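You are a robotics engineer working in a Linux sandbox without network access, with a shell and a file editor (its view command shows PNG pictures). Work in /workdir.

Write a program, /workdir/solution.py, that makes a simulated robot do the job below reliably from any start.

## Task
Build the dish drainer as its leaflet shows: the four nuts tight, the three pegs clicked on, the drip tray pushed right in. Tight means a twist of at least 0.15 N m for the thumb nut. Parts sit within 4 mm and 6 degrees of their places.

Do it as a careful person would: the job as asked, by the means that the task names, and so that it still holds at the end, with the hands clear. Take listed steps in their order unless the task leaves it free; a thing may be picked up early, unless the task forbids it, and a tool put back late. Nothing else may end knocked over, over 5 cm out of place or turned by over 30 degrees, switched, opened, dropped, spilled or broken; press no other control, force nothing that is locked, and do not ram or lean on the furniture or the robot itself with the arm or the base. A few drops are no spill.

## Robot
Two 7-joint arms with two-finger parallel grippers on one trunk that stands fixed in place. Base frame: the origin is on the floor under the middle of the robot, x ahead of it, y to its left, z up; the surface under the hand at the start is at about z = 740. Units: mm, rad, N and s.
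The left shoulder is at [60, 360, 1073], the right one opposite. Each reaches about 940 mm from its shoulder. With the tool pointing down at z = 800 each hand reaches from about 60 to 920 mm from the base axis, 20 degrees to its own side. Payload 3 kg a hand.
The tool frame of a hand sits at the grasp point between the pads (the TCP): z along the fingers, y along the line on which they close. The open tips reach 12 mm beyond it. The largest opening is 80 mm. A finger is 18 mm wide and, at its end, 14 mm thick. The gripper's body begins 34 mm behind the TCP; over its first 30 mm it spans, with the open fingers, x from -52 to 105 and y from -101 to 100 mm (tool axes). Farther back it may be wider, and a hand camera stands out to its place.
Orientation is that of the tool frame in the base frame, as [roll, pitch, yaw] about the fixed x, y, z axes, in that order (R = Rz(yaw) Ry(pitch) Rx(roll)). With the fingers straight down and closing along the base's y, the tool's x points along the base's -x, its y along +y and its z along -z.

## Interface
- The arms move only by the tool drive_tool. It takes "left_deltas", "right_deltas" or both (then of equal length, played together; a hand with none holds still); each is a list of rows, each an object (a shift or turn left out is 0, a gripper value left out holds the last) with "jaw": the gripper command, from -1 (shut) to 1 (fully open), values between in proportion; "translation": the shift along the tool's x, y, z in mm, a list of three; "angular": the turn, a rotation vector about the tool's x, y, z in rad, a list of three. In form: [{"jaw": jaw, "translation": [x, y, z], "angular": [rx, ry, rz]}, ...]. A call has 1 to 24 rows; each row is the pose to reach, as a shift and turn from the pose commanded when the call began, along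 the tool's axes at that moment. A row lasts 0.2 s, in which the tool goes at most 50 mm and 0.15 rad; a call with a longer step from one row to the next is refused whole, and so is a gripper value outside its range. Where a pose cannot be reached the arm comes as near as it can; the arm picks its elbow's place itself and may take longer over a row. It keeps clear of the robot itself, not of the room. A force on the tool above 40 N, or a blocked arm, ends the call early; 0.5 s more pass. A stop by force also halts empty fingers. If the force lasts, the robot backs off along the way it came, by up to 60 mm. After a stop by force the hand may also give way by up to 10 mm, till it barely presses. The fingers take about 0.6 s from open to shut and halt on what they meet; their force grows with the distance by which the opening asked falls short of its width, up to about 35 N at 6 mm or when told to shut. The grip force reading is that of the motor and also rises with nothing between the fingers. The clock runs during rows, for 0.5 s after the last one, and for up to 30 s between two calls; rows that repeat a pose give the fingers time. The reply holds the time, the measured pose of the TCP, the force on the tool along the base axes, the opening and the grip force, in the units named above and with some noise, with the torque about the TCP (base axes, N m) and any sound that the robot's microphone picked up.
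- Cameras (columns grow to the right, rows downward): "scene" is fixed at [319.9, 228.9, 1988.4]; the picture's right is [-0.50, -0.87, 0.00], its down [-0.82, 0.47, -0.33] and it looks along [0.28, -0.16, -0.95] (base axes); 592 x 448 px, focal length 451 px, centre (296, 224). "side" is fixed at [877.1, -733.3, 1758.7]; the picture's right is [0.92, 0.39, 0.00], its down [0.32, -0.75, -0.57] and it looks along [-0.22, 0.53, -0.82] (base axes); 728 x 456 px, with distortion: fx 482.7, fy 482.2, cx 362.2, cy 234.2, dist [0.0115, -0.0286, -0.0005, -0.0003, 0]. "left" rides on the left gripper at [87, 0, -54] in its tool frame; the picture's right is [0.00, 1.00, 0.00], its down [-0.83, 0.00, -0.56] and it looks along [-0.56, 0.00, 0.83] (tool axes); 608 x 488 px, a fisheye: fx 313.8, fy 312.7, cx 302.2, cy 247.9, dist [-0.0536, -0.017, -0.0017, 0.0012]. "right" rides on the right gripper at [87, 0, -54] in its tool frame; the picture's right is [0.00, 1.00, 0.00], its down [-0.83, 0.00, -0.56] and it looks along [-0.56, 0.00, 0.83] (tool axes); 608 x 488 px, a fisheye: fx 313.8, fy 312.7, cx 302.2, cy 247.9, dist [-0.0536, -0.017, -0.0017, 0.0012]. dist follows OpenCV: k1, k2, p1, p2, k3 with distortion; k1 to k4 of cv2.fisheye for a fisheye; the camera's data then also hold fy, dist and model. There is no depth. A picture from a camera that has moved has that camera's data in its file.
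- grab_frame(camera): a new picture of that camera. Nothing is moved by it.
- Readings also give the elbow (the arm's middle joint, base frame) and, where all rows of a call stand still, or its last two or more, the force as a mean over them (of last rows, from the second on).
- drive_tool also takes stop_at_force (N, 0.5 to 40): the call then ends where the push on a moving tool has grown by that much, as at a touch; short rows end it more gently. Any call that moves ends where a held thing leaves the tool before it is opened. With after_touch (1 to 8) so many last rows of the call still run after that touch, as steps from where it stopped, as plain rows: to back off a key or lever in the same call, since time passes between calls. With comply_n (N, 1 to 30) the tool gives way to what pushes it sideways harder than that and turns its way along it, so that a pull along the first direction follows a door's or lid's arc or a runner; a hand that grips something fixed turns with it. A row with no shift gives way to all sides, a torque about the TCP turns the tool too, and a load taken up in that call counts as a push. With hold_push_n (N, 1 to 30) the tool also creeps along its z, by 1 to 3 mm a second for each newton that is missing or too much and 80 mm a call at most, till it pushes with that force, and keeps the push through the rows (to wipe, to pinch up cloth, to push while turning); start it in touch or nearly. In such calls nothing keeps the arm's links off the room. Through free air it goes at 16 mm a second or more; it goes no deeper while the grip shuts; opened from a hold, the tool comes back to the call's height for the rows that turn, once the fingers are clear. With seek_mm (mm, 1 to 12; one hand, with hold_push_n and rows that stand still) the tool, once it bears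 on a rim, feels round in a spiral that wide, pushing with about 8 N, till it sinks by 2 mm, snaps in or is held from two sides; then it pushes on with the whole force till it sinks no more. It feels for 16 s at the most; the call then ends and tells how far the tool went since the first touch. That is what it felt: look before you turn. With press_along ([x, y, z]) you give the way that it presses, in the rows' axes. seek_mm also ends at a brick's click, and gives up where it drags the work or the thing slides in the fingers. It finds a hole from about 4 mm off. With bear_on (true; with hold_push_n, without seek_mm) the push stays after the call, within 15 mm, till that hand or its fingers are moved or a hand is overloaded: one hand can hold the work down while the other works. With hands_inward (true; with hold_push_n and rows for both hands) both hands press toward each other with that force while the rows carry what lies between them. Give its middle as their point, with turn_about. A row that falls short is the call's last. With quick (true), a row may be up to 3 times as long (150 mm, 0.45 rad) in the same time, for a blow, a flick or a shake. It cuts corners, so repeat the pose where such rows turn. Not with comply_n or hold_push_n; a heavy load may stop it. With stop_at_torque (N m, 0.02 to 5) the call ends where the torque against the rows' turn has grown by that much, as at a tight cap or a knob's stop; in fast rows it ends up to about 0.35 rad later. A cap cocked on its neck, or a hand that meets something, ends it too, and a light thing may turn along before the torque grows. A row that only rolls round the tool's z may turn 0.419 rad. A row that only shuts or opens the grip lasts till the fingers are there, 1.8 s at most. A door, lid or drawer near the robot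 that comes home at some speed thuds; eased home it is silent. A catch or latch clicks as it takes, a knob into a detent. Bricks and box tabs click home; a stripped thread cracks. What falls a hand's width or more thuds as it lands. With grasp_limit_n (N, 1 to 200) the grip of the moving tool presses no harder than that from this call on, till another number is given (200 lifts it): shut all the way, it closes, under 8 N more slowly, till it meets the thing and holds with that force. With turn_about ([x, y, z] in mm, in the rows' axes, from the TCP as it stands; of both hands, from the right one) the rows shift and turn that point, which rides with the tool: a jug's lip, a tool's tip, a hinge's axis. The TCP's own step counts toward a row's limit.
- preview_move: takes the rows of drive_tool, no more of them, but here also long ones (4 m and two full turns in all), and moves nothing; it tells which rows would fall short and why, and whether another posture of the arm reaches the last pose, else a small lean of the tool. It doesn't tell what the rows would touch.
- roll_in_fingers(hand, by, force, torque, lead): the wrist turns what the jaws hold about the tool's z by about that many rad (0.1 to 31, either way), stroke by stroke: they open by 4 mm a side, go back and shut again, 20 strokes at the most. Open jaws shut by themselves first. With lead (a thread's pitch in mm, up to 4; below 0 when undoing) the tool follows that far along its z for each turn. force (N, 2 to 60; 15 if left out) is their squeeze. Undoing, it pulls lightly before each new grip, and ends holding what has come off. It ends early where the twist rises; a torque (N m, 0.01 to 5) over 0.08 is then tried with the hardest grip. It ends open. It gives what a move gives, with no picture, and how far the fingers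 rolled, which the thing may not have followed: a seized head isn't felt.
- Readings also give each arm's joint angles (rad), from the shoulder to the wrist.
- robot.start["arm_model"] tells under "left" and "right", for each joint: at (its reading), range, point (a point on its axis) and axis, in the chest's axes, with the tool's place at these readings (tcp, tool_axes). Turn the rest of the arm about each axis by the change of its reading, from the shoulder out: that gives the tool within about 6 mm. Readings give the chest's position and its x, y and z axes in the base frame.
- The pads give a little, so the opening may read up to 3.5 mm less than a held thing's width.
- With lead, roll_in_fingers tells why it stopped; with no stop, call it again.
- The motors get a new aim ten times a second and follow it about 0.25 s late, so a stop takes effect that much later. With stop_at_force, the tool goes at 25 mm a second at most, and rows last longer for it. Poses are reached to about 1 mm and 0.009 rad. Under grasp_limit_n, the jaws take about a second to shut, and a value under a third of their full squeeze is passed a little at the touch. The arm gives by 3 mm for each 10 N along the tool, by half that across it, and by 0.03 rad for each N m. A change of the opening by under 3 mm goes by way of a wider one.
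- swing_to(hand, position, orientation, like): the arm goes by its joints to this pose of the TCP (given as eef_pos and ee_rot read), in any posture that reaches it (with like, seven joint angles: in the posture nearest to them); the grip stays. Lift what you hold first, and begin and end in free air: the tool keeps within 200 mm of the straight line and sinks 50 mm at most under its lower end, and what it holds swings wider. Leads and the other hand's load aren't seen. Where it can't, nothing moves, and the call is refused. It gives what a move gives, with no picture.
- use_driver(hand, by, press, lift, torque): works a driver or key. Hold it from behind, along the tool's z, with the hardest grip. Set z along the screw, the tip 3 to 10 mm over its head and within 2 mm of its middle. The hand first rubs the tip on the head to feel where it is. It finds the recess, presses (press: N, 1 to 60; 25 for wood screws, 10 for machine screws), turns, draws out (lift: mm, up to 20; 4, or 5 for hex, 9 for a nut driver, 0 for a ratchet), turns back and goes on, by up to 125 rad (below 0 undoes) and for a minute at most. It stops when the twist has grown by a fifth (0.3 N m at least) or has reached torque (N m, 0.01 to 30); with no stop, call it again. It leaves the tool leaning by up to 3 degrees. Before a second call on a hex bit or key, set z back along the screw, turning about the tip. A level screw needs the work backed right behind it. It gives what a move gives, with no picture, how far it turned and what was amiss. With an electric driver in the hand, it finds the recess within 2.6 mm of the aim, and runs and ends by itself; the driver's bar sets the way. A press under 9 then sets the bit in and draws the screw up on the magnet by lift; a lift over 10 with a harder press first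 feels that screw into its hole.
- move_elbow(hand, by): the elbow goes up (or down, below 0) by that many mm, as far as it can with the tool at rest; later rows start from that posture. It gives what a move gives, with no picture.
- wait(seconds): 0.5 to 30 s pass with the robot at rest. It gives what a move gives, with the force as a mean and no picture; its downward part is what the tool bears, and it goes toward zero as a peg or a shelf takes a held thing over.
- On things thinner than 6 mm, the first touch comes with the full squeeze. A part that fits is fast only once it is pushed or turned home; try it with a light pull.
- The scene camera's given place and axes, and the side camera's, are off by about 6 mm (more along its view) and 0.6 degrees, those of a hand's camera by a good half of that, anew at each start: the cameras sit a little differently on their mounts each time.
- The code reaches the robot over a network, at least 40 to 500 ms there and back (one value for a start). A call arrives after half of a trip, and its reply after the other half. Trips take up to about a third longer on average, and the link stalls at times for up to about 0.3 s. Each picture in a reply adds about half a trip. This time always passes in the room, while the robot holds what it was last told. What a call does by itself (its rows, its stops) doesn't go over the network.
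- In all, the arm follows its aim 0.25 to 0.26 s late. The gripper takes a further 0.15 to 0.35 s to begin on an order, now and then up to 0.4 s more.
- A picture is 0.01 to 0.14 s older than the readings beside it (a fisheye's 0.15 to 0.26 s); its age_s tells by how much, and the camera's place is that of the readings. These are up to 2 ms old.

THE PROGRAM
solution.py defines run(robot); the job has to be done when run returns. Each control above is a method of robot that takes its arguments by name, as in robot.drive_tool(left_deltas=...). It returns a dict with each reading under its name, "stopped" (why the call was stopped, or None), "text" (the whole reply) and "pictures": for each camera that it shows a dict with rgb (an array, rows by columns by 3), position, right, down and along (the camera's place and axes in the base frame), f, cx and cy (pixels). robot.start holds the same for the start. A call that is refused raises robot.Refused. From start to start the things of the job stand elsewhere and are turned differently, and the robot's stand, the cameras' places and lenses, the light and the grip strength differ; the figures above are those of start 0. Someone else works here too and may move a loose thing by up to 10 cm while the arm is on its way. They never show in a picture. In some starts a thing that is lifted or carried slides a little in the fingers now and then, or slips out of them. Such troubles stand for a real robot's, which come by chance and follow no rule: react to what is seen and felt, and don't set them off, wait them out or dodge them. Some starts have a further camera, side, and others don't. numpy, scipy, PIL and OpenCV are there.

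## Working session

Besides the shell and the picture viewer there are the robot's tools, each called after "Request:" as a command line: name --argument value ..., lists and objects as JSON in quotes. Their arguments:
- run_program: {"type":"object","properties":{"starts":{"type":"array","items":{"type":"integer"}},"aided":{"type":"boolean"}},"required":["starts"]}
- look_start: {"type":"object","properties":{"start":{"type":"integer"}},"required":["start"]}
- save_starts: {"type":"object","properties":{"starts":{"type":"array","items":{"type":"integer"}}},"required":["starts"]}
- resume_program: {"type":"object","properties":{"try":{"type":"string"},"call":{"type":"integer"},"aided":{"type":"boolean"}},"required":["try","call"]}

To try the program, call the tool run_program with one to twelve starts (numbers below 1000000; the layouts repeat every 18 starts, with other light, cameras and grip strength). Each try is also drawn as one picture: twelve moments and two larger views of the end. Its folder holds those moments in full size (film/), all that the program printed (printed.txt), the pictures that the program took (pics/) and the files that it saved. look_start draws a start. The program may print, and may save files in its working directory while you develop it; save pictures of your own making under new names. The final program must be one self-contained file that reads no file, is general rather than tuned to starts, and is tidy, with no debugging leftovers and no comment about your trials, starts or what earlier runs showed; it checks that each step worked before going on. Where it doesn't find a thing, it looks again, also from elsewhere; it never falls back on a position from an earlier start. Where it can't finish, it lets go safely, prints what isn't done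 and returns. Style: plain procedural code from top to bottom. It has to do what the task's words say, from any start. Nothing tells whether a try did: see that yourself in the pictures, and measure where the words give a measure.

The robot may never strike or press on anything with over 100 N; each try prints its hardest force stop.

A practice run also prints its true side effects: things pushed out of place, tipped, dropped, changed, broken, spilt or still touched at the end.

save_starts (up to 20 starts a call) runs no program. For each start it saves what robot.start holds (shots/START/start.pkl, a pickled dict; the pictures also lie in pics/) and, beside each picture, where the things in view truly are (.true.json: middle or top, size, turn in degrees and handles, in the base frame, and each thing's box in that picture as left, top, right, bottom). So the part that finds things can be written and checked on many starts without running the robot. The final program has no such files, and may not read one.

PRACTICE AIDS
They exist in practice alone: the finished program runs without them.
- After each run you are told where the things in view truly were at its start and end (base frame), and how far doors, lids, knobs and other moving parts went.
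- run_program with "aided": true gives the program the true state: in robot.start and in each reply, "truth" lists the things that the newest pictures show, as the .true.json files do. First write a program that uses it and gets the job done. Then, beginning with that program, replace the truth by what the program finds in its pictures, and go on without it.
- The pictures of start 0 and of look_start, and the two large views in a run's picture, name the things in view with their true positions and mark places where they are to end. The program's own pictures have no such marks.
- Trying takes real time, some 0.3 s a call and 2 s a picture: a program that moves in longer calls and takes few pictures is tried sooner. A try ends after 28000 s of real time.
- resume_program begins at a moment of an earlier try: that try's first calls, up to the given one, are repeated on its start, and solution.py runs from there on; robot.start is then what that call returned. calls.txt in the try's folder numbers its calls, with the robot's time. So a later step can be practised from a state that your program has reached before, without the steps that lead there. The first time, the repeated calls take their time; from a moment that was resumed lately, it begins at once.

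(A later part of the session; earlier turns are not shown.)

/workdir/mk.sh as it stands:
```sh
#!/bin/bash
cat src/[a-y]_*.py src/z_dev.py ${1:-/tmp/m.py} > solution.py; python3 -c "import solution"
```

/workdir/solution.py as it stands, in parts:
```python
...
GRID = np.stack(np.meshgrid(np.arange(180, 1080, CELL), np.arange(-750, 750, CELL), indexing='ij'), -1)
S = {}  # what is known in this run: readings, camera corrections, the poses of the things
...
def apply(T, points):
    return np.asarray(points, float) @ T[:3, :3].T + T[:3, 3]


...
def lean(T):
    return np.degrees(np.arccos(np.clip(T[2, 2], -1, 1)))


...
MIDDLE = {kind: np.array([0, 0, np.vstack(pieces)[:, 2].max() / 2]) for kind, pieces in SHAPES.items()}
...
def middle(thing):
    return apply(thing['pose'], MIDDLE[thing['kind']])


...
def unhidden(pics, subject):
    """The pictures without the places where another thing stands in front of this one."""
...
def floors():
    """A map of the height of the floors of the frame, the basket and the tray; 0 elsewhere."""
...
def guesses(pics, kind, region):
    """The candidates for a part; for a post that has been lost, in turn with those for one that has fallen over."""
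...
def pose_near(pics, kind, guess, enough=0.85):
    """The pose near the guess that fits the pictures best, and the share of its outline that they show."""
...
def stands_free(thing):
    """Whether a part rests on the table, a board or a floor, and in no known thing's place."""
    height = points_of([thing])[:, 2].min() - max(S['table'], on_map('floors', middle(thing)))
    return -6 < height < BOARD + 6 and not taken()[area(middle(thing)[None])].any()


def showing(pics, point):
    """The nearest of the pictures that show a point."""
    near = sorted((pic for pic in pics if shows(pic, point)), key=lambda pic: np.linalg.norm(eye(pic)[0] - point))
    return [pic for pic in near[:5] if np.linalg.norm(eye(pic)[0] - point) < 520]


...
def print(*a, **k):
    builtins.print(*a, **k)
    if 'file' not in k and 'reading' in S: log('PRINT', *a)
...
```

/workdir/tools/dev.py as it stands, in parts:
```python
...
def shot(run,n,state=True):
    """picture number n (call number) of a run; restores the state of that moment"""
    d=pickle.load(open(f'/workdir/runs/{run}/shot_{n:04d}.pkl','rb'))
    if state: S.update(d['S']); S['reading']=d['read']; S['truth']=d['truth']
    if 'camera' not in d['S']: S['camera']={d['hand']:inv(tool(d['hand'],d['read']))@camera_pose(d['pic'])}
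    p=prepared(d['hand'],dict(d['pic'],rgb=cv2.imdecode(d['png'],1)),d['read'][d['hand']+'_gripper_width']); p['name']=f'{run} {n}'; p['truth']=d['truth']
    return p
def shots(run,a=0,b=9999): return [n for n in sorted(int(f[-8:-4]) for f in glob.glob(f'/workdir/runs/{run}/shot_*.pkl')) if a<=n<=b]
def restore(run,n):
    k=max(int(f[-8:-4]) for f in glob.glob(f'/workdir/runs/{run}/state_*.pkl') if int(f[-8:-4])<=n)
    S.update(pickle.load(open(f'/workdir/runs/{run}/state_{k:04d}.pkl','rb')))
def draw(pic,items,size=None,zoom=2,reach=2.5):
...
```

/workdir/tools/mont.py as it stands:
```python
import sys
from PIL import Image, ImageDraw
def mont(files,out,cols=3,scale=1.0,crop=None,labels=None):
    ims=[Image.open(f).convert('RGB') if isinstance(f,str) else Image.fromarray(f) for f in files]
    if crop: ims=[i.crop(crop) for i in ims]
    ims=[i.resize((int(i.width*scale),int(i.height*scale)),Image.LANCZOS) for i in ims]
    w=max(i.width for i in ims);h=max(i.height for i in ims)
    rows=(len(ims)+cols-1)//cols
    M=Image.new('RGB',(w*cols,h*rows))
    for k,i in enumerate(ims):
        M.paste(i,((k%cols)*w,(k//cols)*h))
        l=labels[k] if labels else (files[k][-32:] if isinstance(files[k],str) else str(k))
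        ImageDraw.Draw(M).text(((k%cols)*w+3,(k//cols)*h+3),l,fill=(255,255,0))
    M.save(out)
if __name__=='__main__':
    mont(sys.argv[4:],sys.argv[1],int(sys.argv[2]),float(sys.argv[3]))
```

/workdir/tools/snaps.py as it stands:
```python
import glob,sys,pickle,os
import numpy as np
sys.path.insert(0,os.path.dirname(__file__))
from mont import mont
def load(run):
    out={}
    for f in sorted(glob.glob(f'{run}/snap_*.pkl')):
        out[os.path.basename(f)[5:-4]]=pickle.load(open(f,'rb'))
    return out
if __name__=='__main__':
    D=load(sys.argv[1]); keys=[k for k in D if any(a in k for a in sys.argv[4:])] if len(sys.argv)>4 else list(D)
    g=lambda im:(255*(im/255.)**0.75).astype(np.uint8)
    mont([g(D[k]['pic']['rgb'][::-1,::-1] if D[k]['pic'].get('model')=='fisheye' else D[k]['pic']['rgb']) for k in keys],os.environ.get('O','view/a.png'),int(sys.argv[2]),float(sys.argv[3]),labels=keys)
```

```bash
cd /workdir; cat src/a_head.py src/b_shapes.py src/c_arm.py
```

```text
"""Builds the dish drainer in the order of its leaflet: frame, tray, cup, posts, basket, nuts, pegs.

Poses are 4 x 4 matrices in the base frame (mm).  Every part is found by fitting its outline to
the pictures of the hand cameras, and is looked at again before it is gripped, in the fingers, and
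in its place.
"""
from itertools import islice

import cv2
import numpy as np
from scipy.spatial import ConvexHull
from scipy.spatial.distance import cdist
from scipy.spatial.transform import Rotation

SIDE = {'right': -1, 'left': 1}
STRETCHED_ELBOW = 0.7  # rad; with less bend the arm is at the end of its reach
ARM_FOOT = 110.0  # kept free round the axis of an arm's foot
OTHER_ARM = 250.0  # the wrist of a hand that crosses over keeps so far from the other arm's foot
BOARD = 8.0  # the thickness of the boards on which the parts are laid out
CEILING = 1075.0  # over the table the tool stays below this, clear of anything that hangs there
PARKED = np.array([430.0, 420.0, 1330.0])  # where the idle hand waits: on its own side, over the other one's way
IDLE_ARM = np.array([(-110, 40, -102, 102, -12, 300), (-500, 0, -130, 50, 0, 300)], float)  # boxes about that place
CELL = 3.0  # the table's maps have cells of this size
GRID = np.stack(np.meshgrid(np.arange(180, 1080, CELL), np.arange(-750, 750, CELL), indexing='ij'), -1)

S = {}  # what is known in this run: readings, camera corrections, the poses of the things


class Trouble(Exception):
    """A step that could not be done."""


# ---------------------------------------------------------------- geometry

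def unit(v):
    return np.asarray(v, float) / np.linalg.norm(v)


def shift(x=0.0, y=0.0, z=0.0):
    T = np.eye(4)
    T[:3, 3] = x, y, z
    return T


def turn(x=0.0, y=0.0, z=0.0):
    """The turn by this rotation vector, in degrees."""
    T = np.eye(4)
    T[:3, :3] = Rotation.from_rotvec([x, y, z], degrees=True).as_matrix()
    return T


def framed(origin, axes):
    T = shift(*origin)
    T[:3, :3] = np.transpose(axes)
    return T


def inv(T):
    return np.linalg.inv(T)


def apply(T, points):
    return np.asarray(points, float) @ T[:3, :3].T + T[:3, 3]


def spot(T):
    return T[:3, 3].copy()


def placed(T, point):
    """The orientation of T at another point."""
    T = T.copy()
    T[:3, 3] = point
    return T


def raised(T, height):
    return shift(z=height) @ T


def rotvec(T):
    return Rotation.from_matrix(T[:3, :3]).as_rotvec()


def heading(T):
    return np.degrees(np.arctan2(T[1, 0] - T[0, 1], T[0, 0] + T[1, 1]))


def lean(T):
    return np.degrees(np.arccos(np.clip(T[2, 2], -1, 1)))


def wrap(angle, period=360):
    return (angle + period / 2) % period - period / 2


def apart(A, B):
    """How far two poses are from each other, in mm and degrees."""
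    return np.linalg.norm(spot(A) - spot(B)), np.degrees(np.linalg.norm(rotvec(inv(A) @ B)))


def coincide(A, B, far, angle):
    return (np.array(apart(A, B)) < (far, angle)).all()


def between(A, B, share):
    return placed(A @ turn(*np.degrees(rotvec(inv(A) @ B)) * share), spot(A) + (spot(B) - spot(A)) * share)


def pointing(yaw, pitch=0.0, roll=0.0):
    """A tool orientation: down, its camera behind it as seen along yaw, its tip pitched forward."""
    return turn(z=yaw) @ turn(y=-pitch) @ turn(x=roll) @ np.diag([-1.0, 1.0, -1.0, 1.0])


# ---------------------------------------------------------------- the parts, as lists of convex pieces
# The drainer's axes: x toward the cup holder, y from the front (tray handle, pegs) to the back.

def rod(a, b, radius, end_radius=None):
    a, b = np.array(a, float), np.array(b, float)
    sides = 8 if radius < 2.8 else 24
    w = unit(b - a)
    u = unit(np.cross(w, [0, 0, 1] if abs(w[2]) < 0.9 else [0, 1, 0]))
    angle = np.arange(sides)[:, None] * 2 * np.pi / sides
    ring = (np.cos(angle) * u + np.sin(angle) * np.cross(w, u)) * 2 / (1 + np.cos(np.pi / sides))
    return np.vstack([a + radius * ring, b + (end_radius or radius) * ring])


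def wire(points, radius):
    return [rod(a, b, radius) for a, b in zip(points, points[1:])]


def lathe(*profile):
    """The convex body through these (radius, height) pairs."""
    return np.vstack([rod((0, 0, z0), (0, 0, z1), r0, r1) for (r0, z0), (r1, z1) in zip(profile, profile[1:])])


def block(x0, x1, y0, y1, z0, z1):
    return np.array([[x, y, z] for x in (x0, x1) for y in (y0, y1) for z in (z0, z1)], float)


def rounded(half_x, half_y, z):
    return np.array([[sx * (half_x - 8 + 8 * np.cos(a)), sy * (half_y - 8 + 8 * np.sin(a)), z]
                     for sx in (-1, 1) for sy in (-1, 1) for a in np.linspace(0, np.pi / 2, 5)])


def wire_basket(rim):
    pieces = []
    for s in (-1, 1):
        pieces += [rod((-130, s * 85, rim), (130, s * 85, rim), 2.5), rod((s * 140, -75, rim), (s * 140, 75, rim), 2.5)]
        pieces += wire([(-140, s * 40, rim), (-118, s * 40, rim - 28), (118, s * 40, rim - 28), (140, s * 40, rim)], 1.2)
    for x in np.linspace(-118, 118, 15):
        pieces += wire([(x, -85, rim), (x, -81.2, rim - 28), (x, -76, rim - 31), (x, 76, rim - 31),
                        (x, 81.2, rim - 28), (x, 85, rim)], 1.2)
    return pieces


def frame_pieces():
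    pieces = [rod((x, y, 0), (x, y, LEG_TOP), 12) for x, y in CORNERS] + wire_basket(FRAME_RIM)
    pieces += wire([(140, -47, FRAME_RIM), (206.5, -47, FRAME_RIM), (206.5, 47, FRAME_RIM), (140, 47, FRAME_RIM)], 2.25)
    for s in (-1, 1):
        pieces += wire([(140, s * 25, FRAME_RIM), (140, s * 25, 14.5), (206.5, s * 25, 14.5), (206.5, s * 25, FRAME_RIM)], 1.8)
        pieces.append(block(s * 122.5, s * 127, -75, 75, 4, 15))
    return pieces + [block(-130, 130, 86.4, 90.8, 4, 15)]


def basket_pieces():
    pieces = [rod((x, y, BASKET_RIM - 3), (x, y, BASKET_RIM + 3), 11.6) for x, y in CORNERS] + wire_basket(BASKET_RIM)
    for x, y in PINS:
        pieces += [block(x - 7.5, x + 7.5, -112.8, -84, 30.1, TAB_TOP), rod((x, y, TAB_TOP), (x, y, PIN_TOP), 3)]
    return pieces


CORNERS = [(-140, 85), (140, 85), (-140, -85), (140, -85)]
PINS = [(-75, -105.3), (0, -105.3), (75, -105.3)]
LEG_TOP, FRAME_RIM, SOCKET_FLOOR = 72.0, 66.2, 30.0
BASKET_RIM, TAB_TOP, PIN_TOP = 32.4, 34.2, 52.0
SHOULDER, STUD_TOP = 150.0, 167.0
TRAY_HANDLE = (0, -116.8, 14)  # a point on its front face

SHAPES = {
    'frame': frame_pieces(),
    'basket': basket_pieces(),
    'tray': [np.vstack([rounded(121, 85, 15.3), rounded(121, 85, 2.4), rounded(119, 83, 0)]),
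             np.vstack([block(-25, 25, -116.8, -111.5, 0, 22), block(-24, 24, -115.8, -112.5, 0, 23.5)]), block(-25, 25, -112, -80, 0, 3)],
    'cup': [np.vstack([rounded(28.1, 42, 99.5), rounded(26, 40, 3.5), rounded(20, 34, 0)])],
    'post': [block(-6, 6, -6, 6, 0, SHOULDER), lathe((2.9, SHOULDER), (2.9, STUD_TOP - 1.5), (1.9, STUD_TOP))],
    'peg': [lathe((10.7, 0), (10.7, 20), (6.7, 30.3)), lathe((6.7, 30.3), (6, 57), (3.4, 61.7))],
    'nut': [lathe((12.8, 0), (12.8, 15.2), (10, 18.8))],
    'holder': [lathe((12, 0), (12, 30))],
    'narrow board': [block(-130, 130, -230, 230, 0, BOARD)],
    'wide board': [block(-175, 175, -230, 230, 0, BOARD)],
}
FALLEN = shift(-SHOULDER / 2, 0, 6) @ turn(y=90)
SHAPES['lying post'] = [apply(FALLEN, piece) for piece in SHAPES['post']]
MIDDLE = {kind: np.array([0, 0, np.vstack(pieces)[:, 2].max() / 2]) for kind, pieces in SHAPES.items()}
NUMBER = {'frame': 1, 'basket': 1, 'tray': 1, 'cup': 1, 'post': 4, 'peg': 3, 'nut': 4}
SYMMETRY = {'frame': 1, 'basket': 1, 'tray': 1, 'cup': 2, 'post': 4, 'lying post': 1, 'peg': 24, 'nut': 24}

# Where the parts belong: nuts and pegs in the basket's axes, the others in the frame's.
SEATS = {
    'tray': [shift()],
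    'cup': [shift(173.3, 0, 16.5)],
    'post': [shift(x, y, SOCKET_FLOOR) for x, y in CORNERS],
    'basket': [shift(z=SOCKET_FLOOR + SHOULDER - BASKET_RIM + 2.5)],
    'nut': [shift(x, y, BASKET_RIM + 3.5) for x, y in CORNERS],
    'peg': [shift(x, y, TAB_TOP + 1) for x, y in PINS],
}
# How far above its seat a part first meets what guides it, above which height it may still bear on the rim of that,
# and how high it may stay once it is guided.
ENTRY = {'frame': 90, 'tray': 5, 'cup': 52, 'post': 42, 'basket': 17, 'nut': 11, 'peg': 17}
ON_RIM = {'cup': 44, 'post': 34, 'basket': np.inf, 'nut': 6.6, 'peg': 14}
GUIDED = {'cup': 20, 'post': 20, 'basket': 3, 'nut': 8.5, 'peg': 14}

# ---------------------------------------------------------------- what an arm can reach and what it would touch

def forward(hand, q):
    """The tool poses for these rows of joint angles, with a point and the axis of each joint."""
    arm, start = S['robot'].start['arm_model'][hand], S['robot'].start
    point, axis = np.array(arm['point']), np.array(arm['axis'])
    twist = np.zeros((7, 4, 4))
    twist[:, :3, :3], twist[:, :3, 3] = np.cross(np.eye(3), axis[:, None]), np.cross(point, axis)
    angle = (q - arm['at']).T[:, :, None, None]
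    links = np.eye(4) + np.sin(angle) * twist[:, None] + (1 - np.cos(angle)) * (twist @ twist)[:, None]
    T = framed(start['chest position'], start['chest axes'])
    for k in range(7):
        T = links[k] = T @ links[k]
    points = np.einsum('knij,kj->nki', links[..., :3, :3], point) + links[..., :3, 3].transpose(1, 0, 2)
    return T @ framed(arm['tcp'], arm['tool_axes']), points, np.einsum('knij,kj->nki', links[..., :3, :3], axis)


def postures(hand, goals):
    """The joint angles, elbow up, for these tool poses, and how much play (rad) the arm has left in each."""
    goals = np.asarray(goals)
    low, high = np.transpose(S['robot'].start['arm_model'][hand]['range'])
    low[3] = STRETCHED_ELBOW
    q = np.tile([0, 0.2, 0, 2.0, 0, 1.0, 0], (len(goals), 1))
    centre = (low[6] + high[6]) / 2
    for step in range(16):
        T, points, axes = forward(hand, q)
        error = np.hstack([(goals[:, :3, 3] - T[:, :3, 3]) / 300,
                           Rotation.from_matrix(goals[:, :3, :3] @ T[:, :3, :3].transpose(0, 2, 1)).as_rotvec()])
        if step == 0:
            out = goals[:, :3, 3] - points[:, 0]
            q[:, 0] = np.arctan2(out[:, 1], out[:, 0]) * axes[:, 0, 2]
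            q[:, 6] = (error[:, 5] - q[:, 0] * axes[:, 0, 2]) * axes[:, 6, 2]
            continue
        J = np.concatenate([np.cross(axes, T[:, None, :3, 3] - points) / 300, axes], 2)
        relief = (np.maximum(low + 0.5 - q, 0) - np.maximum(q - high + 0.5, 0)) * 0.6 * (6 < step < 13)
        rest = error[..., None] - J.transpose(0, 2, 1) @ relief[..., None]
        change = relief + (J @ np.linalg.solve(J.transpose(0, 2, 1) @ J + 0.001 * np.eye(6), rest))[..., 0]
        q += change / np.maximum(1, np.abs(change).max(1, keepdims=True) / 0.35)
        q[:, 6] = centre + wrap(q[:, 6] - centre, 2 * np.pi)
    swivel = np.abs(np.sin(q[:, 1]) * np.sin(q[:, 2]))
    play = np.minimum(np.minimum(q - low, high - q).min(1), 0.55 - swivel)
    return q, play - 30 * np.linalg.norm(error, axis=1)


def shoulder(hand):
    return forward(hand, np.zeros((1, 7)))[1][0, 0]


def cloud(kind):
    """Points all over a part, in its own axes."""
    if kind not in S['clouds']:
        points = []
        for piece in SHAPES[kind]:
            faces = piece[ConvexHull(piece).simplices]
            steps = np.linspace(0, 1, int(np.linalg.norm(np.ptp(piece, axis=0)) / 5) + 2)[:, None, None, None]
            points.append((faces + steps * (np.roll(faces, 1, axis=1) - faces)).reshape(-1, 3))
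        points = np.vstack(points)
        S['clouds'][kind] = points[np.unique(np.round(points / 5), axis=0, return_index=True)[1]]
    return S['clouds'][kind]


def points_of(things):
    return np.vstack([np.zeros((0, 3))] + [apply(thing['pose'], cloud(thing['kind'])) for thing in things])


def middle(thing):
    return apply(thing['pose'], MIDDLE[thing['kind']])


def on_map(name, points):
    """The values of one of the table's maps under these points."""
    cells = np.clip(np.round((points[..., :2] - GRID[0, 0]) / CELL).astype(int), 0, np.array(GRID.shape[:2]) - 1)
    return S[name][cells[..., 0], cells[..., 1]]


def ground(points, outside=0.01, inside=0.0):
    """The height of the table or a board under these points, rising evenly across a board's edge between these distances from it."""
    return S['table'] + np.interp(on_map('off_boards', points), [-inside, outside], [BOARD, 0])


def hand_boxes(width):
    """The fingers (the first four) and the body of a hand as (x0, x1, y0, y1, z0, z1) in the tool's axes."""
    y = width / 2
    return np.array([(-9, 9, y, y + 15, -7, 12), (-9, 9, -y - 15, -y, -7, 12),
                     (-11, 11, y + 5, y + 25, -34, -7), (-11, 11, -y - 25, -y - 5, -34, -7),
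                     (-21, 21, -102, 102, -50, -34), (-32, 32, -102, 102, -100, -50), (-52, -20, -25, 25, -76, -40),
                     (75, 110, -22, 22, -80, -44), (20, 100, -15, 15, -110, -65), (-50, 50, -50, 50, -265, -100)], float)


def gap_to_boxes(points, boxes):
    outside = np.maximum(np.maximum(boxes[:, None, ::2] - points, points - boxes[:, None, 1::2]), 0)
    return np.sqrt(np.einsum('bpk,bpk->bp', outside, outside).min(initial=1e6))


def trial(hand, poses, width, things, load=None):
    """For each tool pose: the play left to the arm, the least gap that the arm and its load keep to
    these things, the table, the arms' feet and the idle arm, and how far the hand sticks out of the room known to be free."""
    q, play = postures(hand, poses)
    joints = forward(hand, q)[1]
    points, boxes = points_of(things), hand_boxes(width)
    feet = shoulder(hand)[:2] * [[1, 1], [1, -1]]
    body = np.vstack([block(*box) for box in boxes[4:]])
    tips = np.vstack([block(*box) for box in boxes[:2]])
    gap, out = np.zeros(len(q)), np.zeros(len(q))
    for k in np.flatnonzero(play > -0.2):
        T = poses[k]
        own, corners, ends = apply(inv(T), points), apply(T, body), apply(T, tips)
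        forearm = joints[k, 5] + np.outer([0, 0.25, 0.5], joints[k, 3] - joints[k, 5])
        wrist = np.array([joints[k, 5], apply(T, [0, 0, -205])])
        gaps = [gap_to_boxes(own[(np.abs(own - [20, 0, -120]) < [140, 140, 180]).all(1)], boxes),
                cdist(forearm, points).min(initial=1e3) - 70, forearm[:, 2].min() - 70 - S['table'],
                (corners[:, 2] - ground(corners, 40)).min(), 5 * (ends[:, 2] - ground(ends, 5, 6)).min(),
                cdist(corners[:, :2], feet).min() - ARM_FOOT, cdist(wrist[:, :2], feet[1:]).min() - OTHER_ARM,
                gap_to_boxes(wrist * [1, -SIDE[hand], 1] - PARKED, IDLE_ARM) - 115]
        if load:
            bounds = np.stack([cloud(load['kind']).min(0), cloud(load['kind']).max(0)], 1).ravel()
            gaps.append(gap_to_boxes(apply(load['grip'], own), bounds[None]))
            corners = np.vstack([corners, apply(T @ inv(load['grip']), block(*bounds))])
        gap[k], out[k] = min(gaps), on_map('off_room', corners).max()
    return play, gap, out


def effort(hand, poses, width, things, load=None):
    """For each tool pose, how awkward it is to work there: 0 if easy, infinite if it can't be done."""
    play, gap, out = trial(hand, poses, width, things, load)
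    beyond = np.maximum(-SIDE[hand] * np.asarray(poses)[:, 1, 3] - 100, 0)
    cost = 6 * np.maximum(0.35 - play, 0) + 3 * np.maximum(1 - gap / 20, 0) ** 2 + out / 20 + beyond / 150
    return np.where((play > 0.05) & (gap > 2), cost, np.inf)
```

```bash
cd /workdir; cat src/c_see.py; cat /tmp/t8.py; cat src/z_dev.py | head -120
```

```text
# ---------------------------------------------------------------- cameras

def eye(pic):
    """Where the camera is, and its axes as rows, with the correction found for its mount."""
    fix = S['mount'][pic['hand']]
    return pic['position'] + fix[:3] @ pic['axes'], cv2.Rodrigues(-fix[3:])[0] @ pic['axes']


def lens(pic, q):
    """The pixels of points given in the camera's axes."""
    r = np.hypot(q[..., 0], q[..., 1]) + 1e-9
    theta = np.minimum(np.arctan2(r, q[..., 2]), 1.45)
    scale = theta * np.polyval([*pic['dist'][::-1], 1], theta * theta) / r
    return np.stack([q[..., 0] * scale * pic['f'] + pic['cx'], q[..., 1] * scale * pic['fy'] + pic['cy']], -1)


def project(pic, points):
    centre, axes = eye(pic)
    return lens(pic, (points - centre) @ axes.T)


def sample(image, pixels):
    flat = np.asarray(pixels, np.float32).reshape(-1, 2)
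    grid = np.vstack([flat, np.zeros((1000 - len(flat) % 1000, 2), np.float32)]).reshape(-1, 1000, 2)
    values = cv2.remap(image, grid, None, cv2.INTER_LINEAR)
    return values.reshape(-1, *image.shape[2:])[:len(flat)].reshape(pixels.shape[:-1] + image.shape[2:])


def outline(pic, pieces, T, gap=3.0):
    """Points along the silhouette of each piece (in the part's axes), their pixels and outward
    normals, the piece that each belongs to, and the mask of all pieces."""
    own = np.vstack(pieces)
    rays = apply(T, own) - eye(pic)[0]
    rays /= np.linalg.norm(rays, axis=1)[:, None]
    starts = np.cumsum([0] + [len(piece) for piece in pieces])
    ahead = np.add.reduceat(rays, starts[:-1])
    ahead /= np.linalg.norm(ahead, axis=1)[:, None]
    across = np.cross(ahead, [0.6, 0.8, 0.001])
    across /= np.linalg.norm(across, axis=1)[:, None]
    owner = np.repeat(np.arange(len(pieces)), np.diff(starts))
    depth = np.maximum((rays * ahead[owner]).sum(1), 0.02)
    flat = np.stack([(rays * axis[owner]).sum(1) / depth for axis in (across, np.cross(ahead, across))], 1)
    flat = (flat * 1000).astype(np.float32)
    hulls = [cv2.convexHull(flat[a:b], returnPoints=False)[:, 0] + a for a, b in zip(starts, starts[1:])]
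    first = np.concatenate(hulls)
    second = np.concatenate([np.append(hull[1:], hull[0]) for hull in hulls])
    length = np.linalg.norm(rays[first] - rays[second], axis=1) * pic['f']
    count = np.maximum(1, np.round(length / gap)).astype(int)
    edge = np.repeat(np.arange(len(first)), count)
    nth = np.arange(len(edge)) - np.repeat(np.cumsum(count) - count, count)
    step = ((own[second] - own[first]) / count[:, None])[edge]
    points = own[first[edge]] + (nth[:, None] + 0.5) * step
    pixels, corners = project(pic, apply(T, points)), project(pic, apply(T, points - step / 2))
    along = (pixels - corners) / (np.linalg.norm(pixels - corners, axis=1)[:, None] + 1e-12)
    piece = owner[first[edge]]
    mask = np.zeros(pic['rgb'].shape[:2], np.uint8)
    for polygon in np.split(np.round(corners * 16).astype(np.int32), np.flatnonzero(np.diff(piece)) + 1):
        cv2.fillPoly(mask, [polygon], 255, cv2.LINE_8, 4)
    return {'point': points, 'pixel': pixels, 'normal': np.stack([along[:, 1], -along[:, 0]], 1),
            'piece': piece, 'step': step, 'weight': (length / count / gap)[edge]}, mask


def finger_pieces(width):
    pieces = []
    for s in (-1, 1):
        y = width / 2
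        pieces += [block(-9, 9, s * y, s * (y + 15), -7, 12.5),
                   np.vstack([block(-9, 9, s * (y + 8), s * (y + 15), -7, -6), block(-11, 11, s * (y + 12), s * (y + 27), -36, -21)])]
    return pieces


def camera_pose(pic):
    u, _, vt = np.linalg.svd(np.array([pic['right'], pic['down'], pic['along']], float))
    return framed(pic['position'], u @ vt)


def picture(hand):
    return prepared(hand, S['robot'].grab_frame(camera=hand)['pictures'][hand], opening(hand))


def prepared(hand, pic, width):
    """A hand camera's picture with the tool's pose, its colour cues, and the part of it that shows the room."""
    pic = dict(pic, hand=hand, axes=camera_pose(pic)[:3, :3].T, tool=camera_pose(pic) @ inv(S['camera'][hand]))
    smooth = cv2.GaussianBlur(pic['rgb'].astype(np.float32), (0, 0), 0.6)
    red, green, blue = cv2.split(smooth)
    light = smooth.max(2)
    level = max(np.percentile(light[60:-110, 100:-100], 80), 30)
    pic['dark'] = 1 - light / level
    pic['teal'] = ((green + blue) / 2 - red) / level
    pic['blue'] = np.log((blue + 5) / (red + 5))
    pic['tan'] = -pic['blue']
    pic['slate'] = np.dstack([pic['blue'], 0.2 * light / level])
    pic['any'] = smooth / level
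    free = np.zeros(light.shape, np.uint8)
    cv2.circle(free, (round(pic['cx']), round(pic['cy'])), round(0.98 * pic['f']), 255, -1)
    free[outline(pic, finger_pieces(width) + [block(-20, 20, -102, 102, -45, -33)], pic['tool'], 8)[1] > 0] = 0
    free[round(pic['cy'] + 0.66 * pic['f']):] = 0
    margin = 2 if S['calibrated'] else 16
    pic['free'] = cv2.erode(free, np.ones((2 * margin + 1,) * 2, np.uint8), borderValue=0)
    return pic


def unhidden(pics, subject):
    """The pictures without the places where another thing stands in front of this one."""
    result = []
    for pic in pics:
        camera, hidden = eye(pic)[0], np.zeros_like(pic['free'])
        for thing in S['things']:
            if thing is S['load'] and thing is not subject:
                thing = dict(thing, pose=pic['tool'] @ inv(thing['grip']))
            nearer = np.linalg.norm(middle(thing) - camera) < np.linalg.norm(middle(subject) - camera)
            if thing is not subject and nearer and not thing.get('lost') and shows(pic, points_of([thing])).any():
                hidden |= outline(pic, SHAPES[thing['kind']], thing['pose'], 8)[1]
        result.append(dict(pic, free=pic['free'] & ~cv2.dilate(hidden, np.ones((5, 5), np.uint8))))
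    return result


def shows(pic, points):
    return sample(pic['free'], project(pic, points)) > 250


# ---------------------------------------------------------------- fitting a part's outline to pictures

COLOUR = {'frame': ('dark', 0.05), 'basket': ('dark', 0.05), 'nut': ('dark', 0.05), 'cup': ('teal', 0.03),
          'peg': ('teal', 0.03), 'tray': ('slate', 0.018), 'post': ('any', 0.035), 'lying post': ('any', 0.035),
          'narrow board': ('tan', 0.04), 'wide board': ('tan', 0.04)}
ON_TABLE, LEVEL, ANY_WAY = (0, 1, 5), (0, 1, 2, 5), (0, 1, 2, 3, 4, 5)


def edges(image, pixels, normals, reach):
    """How far along each normal the nearest strong fall of the image lies, and how steep it is."""
    offsets = np.arange(-reach - 1, reach + 1.01, 0.5)
    line = pixels[:, None] + offsets[None, :, None] * normals[:, None]
    side = (normals[:, ::-1] * [-1, 1])[:, None]
    profile = sum(sample(image, line + s * side) for s in (-1, 0, 1)) / 3
    fall = profile[:, :-2] - profile[:, 2:]
    if fall.ndim == 3:
        fall = np.linalg.norm(fall, axis=2)
    inner = fall[:, 1:-1]
    score = inner * (inner >= fall[:, :-2]) * (inner > fall[:, 2:]) * np.exp(-0.8 * (offsets[2:-2] / reach) ** 2)
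    best, row = score.argmax(1), np.arange(len(pixels))
    a, b, c = fall[row, best], fall[row, best + 1], fall[row, best + 2]
    vertex = np.clip(0.25 * (a - c) / np.minimum(a - 2 * b + c, -1e-6), -0.25, 0.25)
    return offsets[best + 2] + vertex, b * (score.max(1) > 0)


def matches(pic, kind, T, reach, pieces=None):
    """The visible outline points of a part, with the edge that each finds in the picture."""
    line, mask = outline(pic, SHAPES[kind], T)
    clear = sample(pic['free'], line['pixel']) > 250
    for gap in (2.0, 3.5):
        clear &= sample(mask, line['pixel'] + gap * line['normal']) < 30
    if kind == 'post':  # its ends tell more than its long sides, but its foot may be in a holder or a socket
        line['weight'] *= 1 + 2.5 * (line['step'][:, 2] == 0)
        sleeve = S['table'] + (LEG_TOP - 3 if T[2, 3] > S['table'] + 20 else 45)
        clear &= (apply(T, line['point'])[:, 2] > sleeve) | (lean(T) > 30)
    if pieces is not None:
        clear &= np.isin(line['piece'], pieces)
    line = {key: value[clear] for key, value in line.items()}
    colour, least = COLOUR[kind]
    offset, steep = edges(pic[colour], line['pixel'], line['normal'], reach) if clear.any() else (np.zeros(0),) * 2
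    return dict(line, offset=offset, found=steep > least)


def agreement(pics, kind, T, slack=1.3, least=12):
    """The share of a part's visible outline (counted as no less than so many points) that the
    pictures show in that very place, to within so many pixels."""
    lines = [matches(pic, kind, T, slack + 1.2) for pic in pics]
    good = sum(line['weight'] @ (line['found'] & (np.abs(line['offset']) < slack)) for line in lines)
    return good / max(sum(line['weight'].sum() for line in lines), least)


def fit(pics, kind, T, free=ANY_WAY, reaches=(4, 2.5, 2), pieces=None, mounts=(), stiffness=0.0, about=None):
    """Moves a part along and about the free axes (of the base, or of the pose named) until its outline
    lies on the pictures' edges.  The camera mounts of the hands named are corrected with it."""
    T = T.copy()
    size = 7 + 6 * len(mounts)
    active = list(free) + list(range(6, size))
    moved = np.zeros(size)
    for reach in reaches:
        pivot = shift(*apply(T, MIDDLE[kind])) if about is None else about
        rows, errors, weights = [], [], []
        for pic in pics:
            line = matches(pic, kind, T, reach, pieces)
            line = {key: value[line['found']] for key, value in line.items()}
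            centre, axes = eye(pic)
            world = apply(T, line['point'])
            q = (world - centre) @ axes.T
            slope = np.stack([((lens(pic, q + 0.01 * e) - line['pixel']) * line['normal']).sum(1) * 100 for e in np.eye(3)], 1)
            row = np.zeros((len(q), size))
            row[:, :3], row[:, 6] = slope @ axes @ pivot[:3, :3], 1
            row[:, 3:6] = np.cross(apply(inv(pivot), world), row[:, :3])
            if pic['hand'] in mounts:
                k = 7 + 6 * mounts.index(pic['hand'])
                row[:, k:k + 3], row[:, k + 3:k + 6] = -slope, -np.cross(q, slope)
            rows.append(row[:, active])
            errors.append(line['offset'])
            weights.append(line['weight'])
        J, error, weight = np.vstack(rows), np.concatenate(errors), np.concatenate(weights)
        if len(error) < 10:
            break
        damping = np.array([0.01] * 3 + [10] * 3 + [5] + ([0.1] * 3 + [2e4] * 3) * len(mounts))[active]
        spring = np.append(stiffness * np.repeat([1, 2500], 3), np.zeros(size - 6))[active]
        x = np.zeros(len(active))
        for scale in reach * np.array([1, 0.6, 0.4, 0.3, 0.25, 0.25]):
            w = weight / (1 + ((error - J @ x) / scale) ** 2)
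            x = np.linalg.solve(J.T @ (w[:, None] * J) + np.diag(damping + spring), J.T @ (w * error) - spring * moved[active])
        step = np.zeros(size)
        step[active] = x
        moved += step
        T = pivot @ shift(*step[:3]) @ turn(*np.degrees(step[3:6])) @ inv(pivot) @ T
        for k, hand in enumerate(mounts):
            S['mount'][hand] = S['mount'][hand] + step[7 + 6 * k:13 + 6 * k]
    return T

import sys,re; sys.path.insert(0,'/workdir/tools')
from dev import *
import solution as sol
run='029_start51'; restore(run,480); ns=shots(run,393,486)
shot(run,ns[0]); allp=[shot(run,k,False) for k in ns]
post=[t for t in S['things'] if t.get('lost')][0]; last=middle(post); print(last)
S['floors']=floors()
for pics,region in ((allp[:3],np.linalg.norm(GRID-last[:2],axis=2)<220),(allp[:3]+allp[11:19],whole_table()),(allp,whole_table())):
    t0=time.time()
    for i,guess in enumerate(guesses(pics,'post',region)):
        if i>=12: break
        if lean(guess)<60: continue
        thing={'kind':'post','pose':guess}; near=unhidden(showing(pics,middle(thing)),thing)
        if not near: continue
        T,share=pose_near(near,'post',guess,0.7); thing['pose']=T
        print('  ',i,'lying' if lean(guess)>60 else 'up',apply(guess,MIDDLE['post']).round(),middle(thing).round(1),'lean %.0f'%lean(T),'dir %.0f'%np.degrees(np.arctan2(T[1,2],T[0,2])),'%.2f'%share,stands_free(thing),len(near))
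    print(time.time()-t0)

import pickle, time, sys, traceback
np.set_printoptions(suppress=True, linewidth=200, precision=2)
L, R = 'left', 'right'
ORIGIN = {'drainer frame': (-28.5, 0, -36), 'drainer drip tray': (0, 16, -12), 'upper basket': (0, 8.5, -26.3), 'drainer cutlery cup': (0, 0, -50),
          'square post': (0, 0, -83.5), 'thumb nut': (0, 0, -9.4), 'glass peg': (0, 0, -31)}
KIND = {'drainer frame': 'frame', 'drainer drip tray': 'tray', 'upper basket': 'basket', 'drainer cutlery cup': 'cup', 'square post': 'post', 'thumb nut': 'nut', 'glass peg': 'peg'}
def truth(name, T=None):
    out = []
    for t in T or S['robot'].start['truth']:
        if name in t['name'] and t['name'] in ORIGIN:
            P = shift(*t['centre']) @ turn(z=t['yaw']) @ shift(*ORIGIN[t['name']]); P[2, 3] = t['foot_top_z'][0]; out.append(P)
    return out
def pp(T): return '%s y%.1f t%s' % (spot(T).round(1), heading(T), np.degrees(np.arcsin(np.clip(T[:2, 2], -1, 1))).round(1))
def now(): return '%6.1f #%d' % (S['reading']['time_s'], S.get('calls', 0))
import builtins
def log(*a):
    if 'fake' in sys.argv[0] or '/tmp/' in sys.argv[0]: return builtins.print(now(), '  ' * S.get('depth', 0), *a)
    with open('dev.log', 'a') as f: builtins.print(now(), '  ' * S.get('depth', 0), *a, file=f)
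def print(*a, **k):
    builtins.print(*a, **k)
    if 'file' not in k and 'reading' in S: log('PRINT', *a)
def true_near(thing):
    c = middle(thing); T = [t for t in S.get('truth', []) if KIND.get(t['name']) == thing['kind']]
    if not T: return ''
    t = min(T, key=lambda t: np.linalg.norm(t['centre'] - c)); o = -np.array(ORIGIN[t['name']])
    return 'ERR %s y%.0f tilt %s' % ((apply(thing['pose'], o) - t['centre']).round(1), wrap(heading(thing['pose']) - t['yaw'], 360 / SYMMETRY[thing['kind']]), t['tilt'])
def wrapped(name, before=None, after=None, nest=False):
    f = globals()[name]
    def g(*a, **k):
        if before: before(*a, **k)
        S['depth'] = S.get('depth', 0) + nest
        try: r = f(*a, **k)
        finally: S['depth'] = S.get('depth', 0) - nest
        if after: after(r, *a, **k)
        return r
    globals()[name] = g
def _called(r, name, **k):
    t = S['reading']['text']; h = S['hand']
    rd = S['reading']; rows = k.get(h + '_deltas', [])
    with open('calls.log', 'a') as f:
        print(now(), sys._getframe(3).f_code.co_name, '<'.join(fr.name for fr in traceback.extract_stack()[-5:-13:-1] if fr.name not in ('g', 'follow', 'drive', 'persist', 'build', 'run')), name, h[0], len(rows), rows and np.round(rows[-1].get('translation', 0), 1), {a: b for a, b in k.items() if 'deltas' not in a},
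              'STOP ' + r[:90] if r else '', spot(tool(h)), 'F', force(h), 'M', rd[h + '_moment'], 'w', opening(h), 'q', np.round(rd[h + '_joint angles'], 2), 'e', np.round(rd[h + '_elbow']), file=f)
    extra = [l for l in t.split('\n') if l and not l.startswith(('stops so far', 'stopped', 'left_', 'right_', 'chest', 'time', 'truth', 'the right tool went', 'the left tool went', 'left joints', 'right joints'))]
    if (r and not any(w in r for w in ('force on the tool changed', 'torque grew'))) or extra: log('!', name, (r or '')[:230], extra, spot(tool(h)), force(h))
def _count(*a, **k): S['calls'] = S.get('calls', 0) + 1
wrapped('call', _count, _called)
def picture(hand):
    _count(); r = S['robot'].grab_frame(camera=hand); S['truth'] = r.get('truth', [])
    pic = prepared(hand, r['pictures'][hand], opening(hand))
    with open('shot_%04d.pkl' % S['calls'], 'wb') as f:
        pickle.dump({'pic': {k: v for k, v in r['pictures'][hand].items() if k != 'rgb'}, 'png': cv2.imencode('.png', pic['rgb'])[1], 'hand': hand, 'truth': S['truth'],
                     'read': {k: v for k, v in S['reading'].items() if k not in ('pictures', 'truth')},
                     'S': {k: S.get(k) for k in ('camera', 'mount', 'things', 'load', 'frame', 'table', 'calibrated', 'neutral', 'hand')}}, f)
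    return pic
def checkpoint(step, *a):
    log('==', step.__name__, *a); S['step'] = step.__name__, a, len(mounted('peg'))
    with open('state_%04d.pkl' % S.get('calls', 0), 'wb') as f:
        pickle.dump({k: v for k, v in S.items() if k not in ('robot', 'reading', 'clouds', 'truth')}, f)
wrapped('persist', checkpoint)
wrapped('calibrate', None, lambda r, pics: log('calibrated', pp(S['frame']['pose']), {h: (m * [1, 1, 1, 1e3, 1e3, 1e3]).round(1) for h, m in S['mount'].items()}))
wrapped('search', None, lambda r, kind, *a: log('found', kind, [pp(t['pose']) for t in r]))
wrapped('choose_site', None, lambda r: log('site', pp(r[0]), [t['kind'] for t in r[1]]))
wrapped('locate', None, lambda r, t: log('located', t['kind'], pp(t['pose']), '%.2f' % agreement(r, t['kind'], t['pose']), true_near(t)))
wrapped('find_again', lambda t: log('FIND AGAIN', t['kind']))
wrapped('locate_drainer', lambda: log('LOCATE DRAINER'))
wrapped('set_aside', lambda t: log('set aside', t['kind']), nest=True)
wrapped('recover', lambda: log('RECOVER'), nest=True)
def _closed(r, t, way):
    G = way['style']['grip']; log('closed', way['hand'], t['kind'], 'cost %.1f' % way['cost'], 'pitch %.0f' % (180 - lean(G)), 'w', opening(way['hand']), 'path', way['path'])
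wrapped('close_on', None, _closed)
def _regard0(*a, **k): S['g0'] = S['load']['grip']
wrapped('regard', _regard0, lambda r, *a, **k: log('regard', spot(inv(S['load']['grip']) @ S['g0']).round(1), 'r%s' % np.degrees(rotvec(inv(S['load']['grip']) @ S['g0'])).round(1), '%.2f' % agreement(r, S['load']['kind'], S['load']['pose']), true_near(S['load'])))
def _follow0(pics): S['f0'] = S['frame']['pose']
wrapped('follow_drainer', _follow0, lambda r, pics: log('drainer', pp(inv(S['f0']) @ S['frame']['pose']) if r else 'NOT SEEN', len(pics)))
wrapped('lower', None, lambda r, goal, *a: log('lowered', pp(inv(goal) @ S['load']['pose']), force(S['hand']), bool(S['reading']['stopped'])))
wrapped('click_on', None, lambda r, goal: log('clicked', r, pp(inv(goal) @ S['load']['pose']), force(S['hand'])))
wrapped('push_tray', None, lambda r: log('pushed', r, S['hand'], pp(inv(S['frame']['pose']) @ mounted('tray')[0]['pose'])))
wrapped('seen_on_seat', None, lambda r, t: log('on seat', t['kind'], 'NOT SEEN' if r is None else pp(r), true_near(t)))
def _rolled(r, hand, angle, down=0, regrip=False, **k):
    j = S['reading'][hand + '_joint angles'][6]
    if not regrip: S['turned'] = S.get('turned', 0) + abs(j - S['j0'])
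    if r: log('roll stopped', '%.1f' % S['turned'], spot(tool(hand)), force(hand), S['reading'][hand + '_moment'])
wrapped('roll', lambda hand, *a, **k: S.update(j0=S['reading'][hand + '_joint angles'][6]), _rolled)
wrapped('make_tight', None, lambda r, hand: log('tight', r, 'turned %.1f' % S.pop('turned', 0), 'twist %.2f' % twist(hand), spot(tool(hand)), force(hand)))
def _call_text(name, **k):
    try: return _call(name, **k)
    except Trouble:
        log('TEXT', repr(S['reading']['text'])[:900]); raise
_call, call = call, _call_text
```

```bash
cd /workdir; cat > /tmp/t9.py <<'E'
import sys,re; sys.path.insert(0,'/workdir/tools')
from dev import *
import solution as sol
run='030_start54'; restore(run,335); ns=shots(run,335,434); print(ns)
shot(run,ns[0]); allp=[shot(run,k,False) for k in ns]
post=[t for t in S['things'] if t.get('lost')][0]; last=middle(post); print(last)
S['floors']=floors()
mont([draw(p,[],None,1) for p in allp[:6]],3,'view/t9.png') if 0 else None
Image=__import__('PIL.Image').Image
Image.fromarray(np.vstack([np.hstack([draw(p,[],None,1) for p in allp[k:k+3]]) for k in (0,3)])).save('view/t9.png')
for pics,region in ((allp[:3],np.linalg.norm(GRID-last[:2],axis=2)<220),):
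    t0=time.time()
    for i,guess in enumerate(guesses(pics,'post',region)):
        if i>=16: break
        thing={'kind':'post','pose':guess}; near=unhidden(showing(pics,middle(thing)),thing)
        if not near: continue
        T,share=pose_near(near,'post',guess,0.7); thing['pose']=T
        print('  ',i,'lying' if lean(guess)>60 else 'up',apply(guess,MIDDLE['post']).round(),middle(thing).round(1),'lean %.0f'%lean(T),'dir %.0f'%np.degrees(np.arctan2(T[1,2],T[0,2])),'%.2f'%share,stands_free(thing),len(near))
    print(time.time()-t0)
E
./mk.sh /tmp/m0.py; OMP_NUM_THREADS=1 python3 /tmp/t9.py
```

```text
[339, 342, 344, 346, 349, 351, 356, 359, 361, 364, 368, 373, 376, 379, 381, 387, 389, 392, 394, 403, 407, 416, 419, 421, 423, 432, 434]
[494.77  11.89 817.98]
   0 up [696.   9. 861.] [699.1   4.1 794.6] lean 89 dir -179 0.47 True 3
   1 lying [ 593. -130.  746.] [ 612.6 -149.1  747.3] lean 89 dir 96 0.38 True 3
   2 up [ 651. -132.  861.] [ 647.8 -141.   862.2] lean 3 dir 96 0.59 True 2
   3 lying [573. -76. 746.] [572.9 -77.1 754.4] lean 91 dir 122 0.26 True 3
   4 up [ 537. -123.  824.] [ 540.4 -117.6  749.2] lean 86 dir -82 0.39 True 3
   5 lying [557. -28. 746.] [555.9 -44.2 755.5] lean 90 dir -84 0.13 True 3
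   6 up [669.  -9. 861.] [668.  -10.1 865.5] lean 2 dir -137 0.55 True 3
   7 lying [471.  26. 746.] [450.9  24.8 754.5] lean 90 dir 90 0.39 True 3
   8 up [630.  81. 861.] [631.5  80.9 853.5] lean 2 dir 174 0.41 False 3
   9 lying [561.  23. 746.] [560.8  -3.9 755. ] lean 90 dir -105 0.24 True 3
   10 up [ 537. -153.  824.] [ 539.5 -153.7  846.7] lean 2 dir 178 0.34 False 3
   11 lying [471.  77. 746.] [450.9  73.  755.1] lean 90 dir 90 0.38 True 3
   12 up [534. -96. 824.] [536.1 -84.3 748.8] lean 86 dir -81 0.57 True 3
   13 lying [468. -25. 746.] [451.  -31.1 754.3] lean 90 dir 90 0.38 True 3
   14 up [687. -93. 861.] [698.9 -88.6 780.4] lean 100 dir 6 0.59 False 2
   15 lying [559.  77. 746.] [587.2  57.1 744.9] lean 91 dir -80 0.53 False 3
20.15349316596985
```

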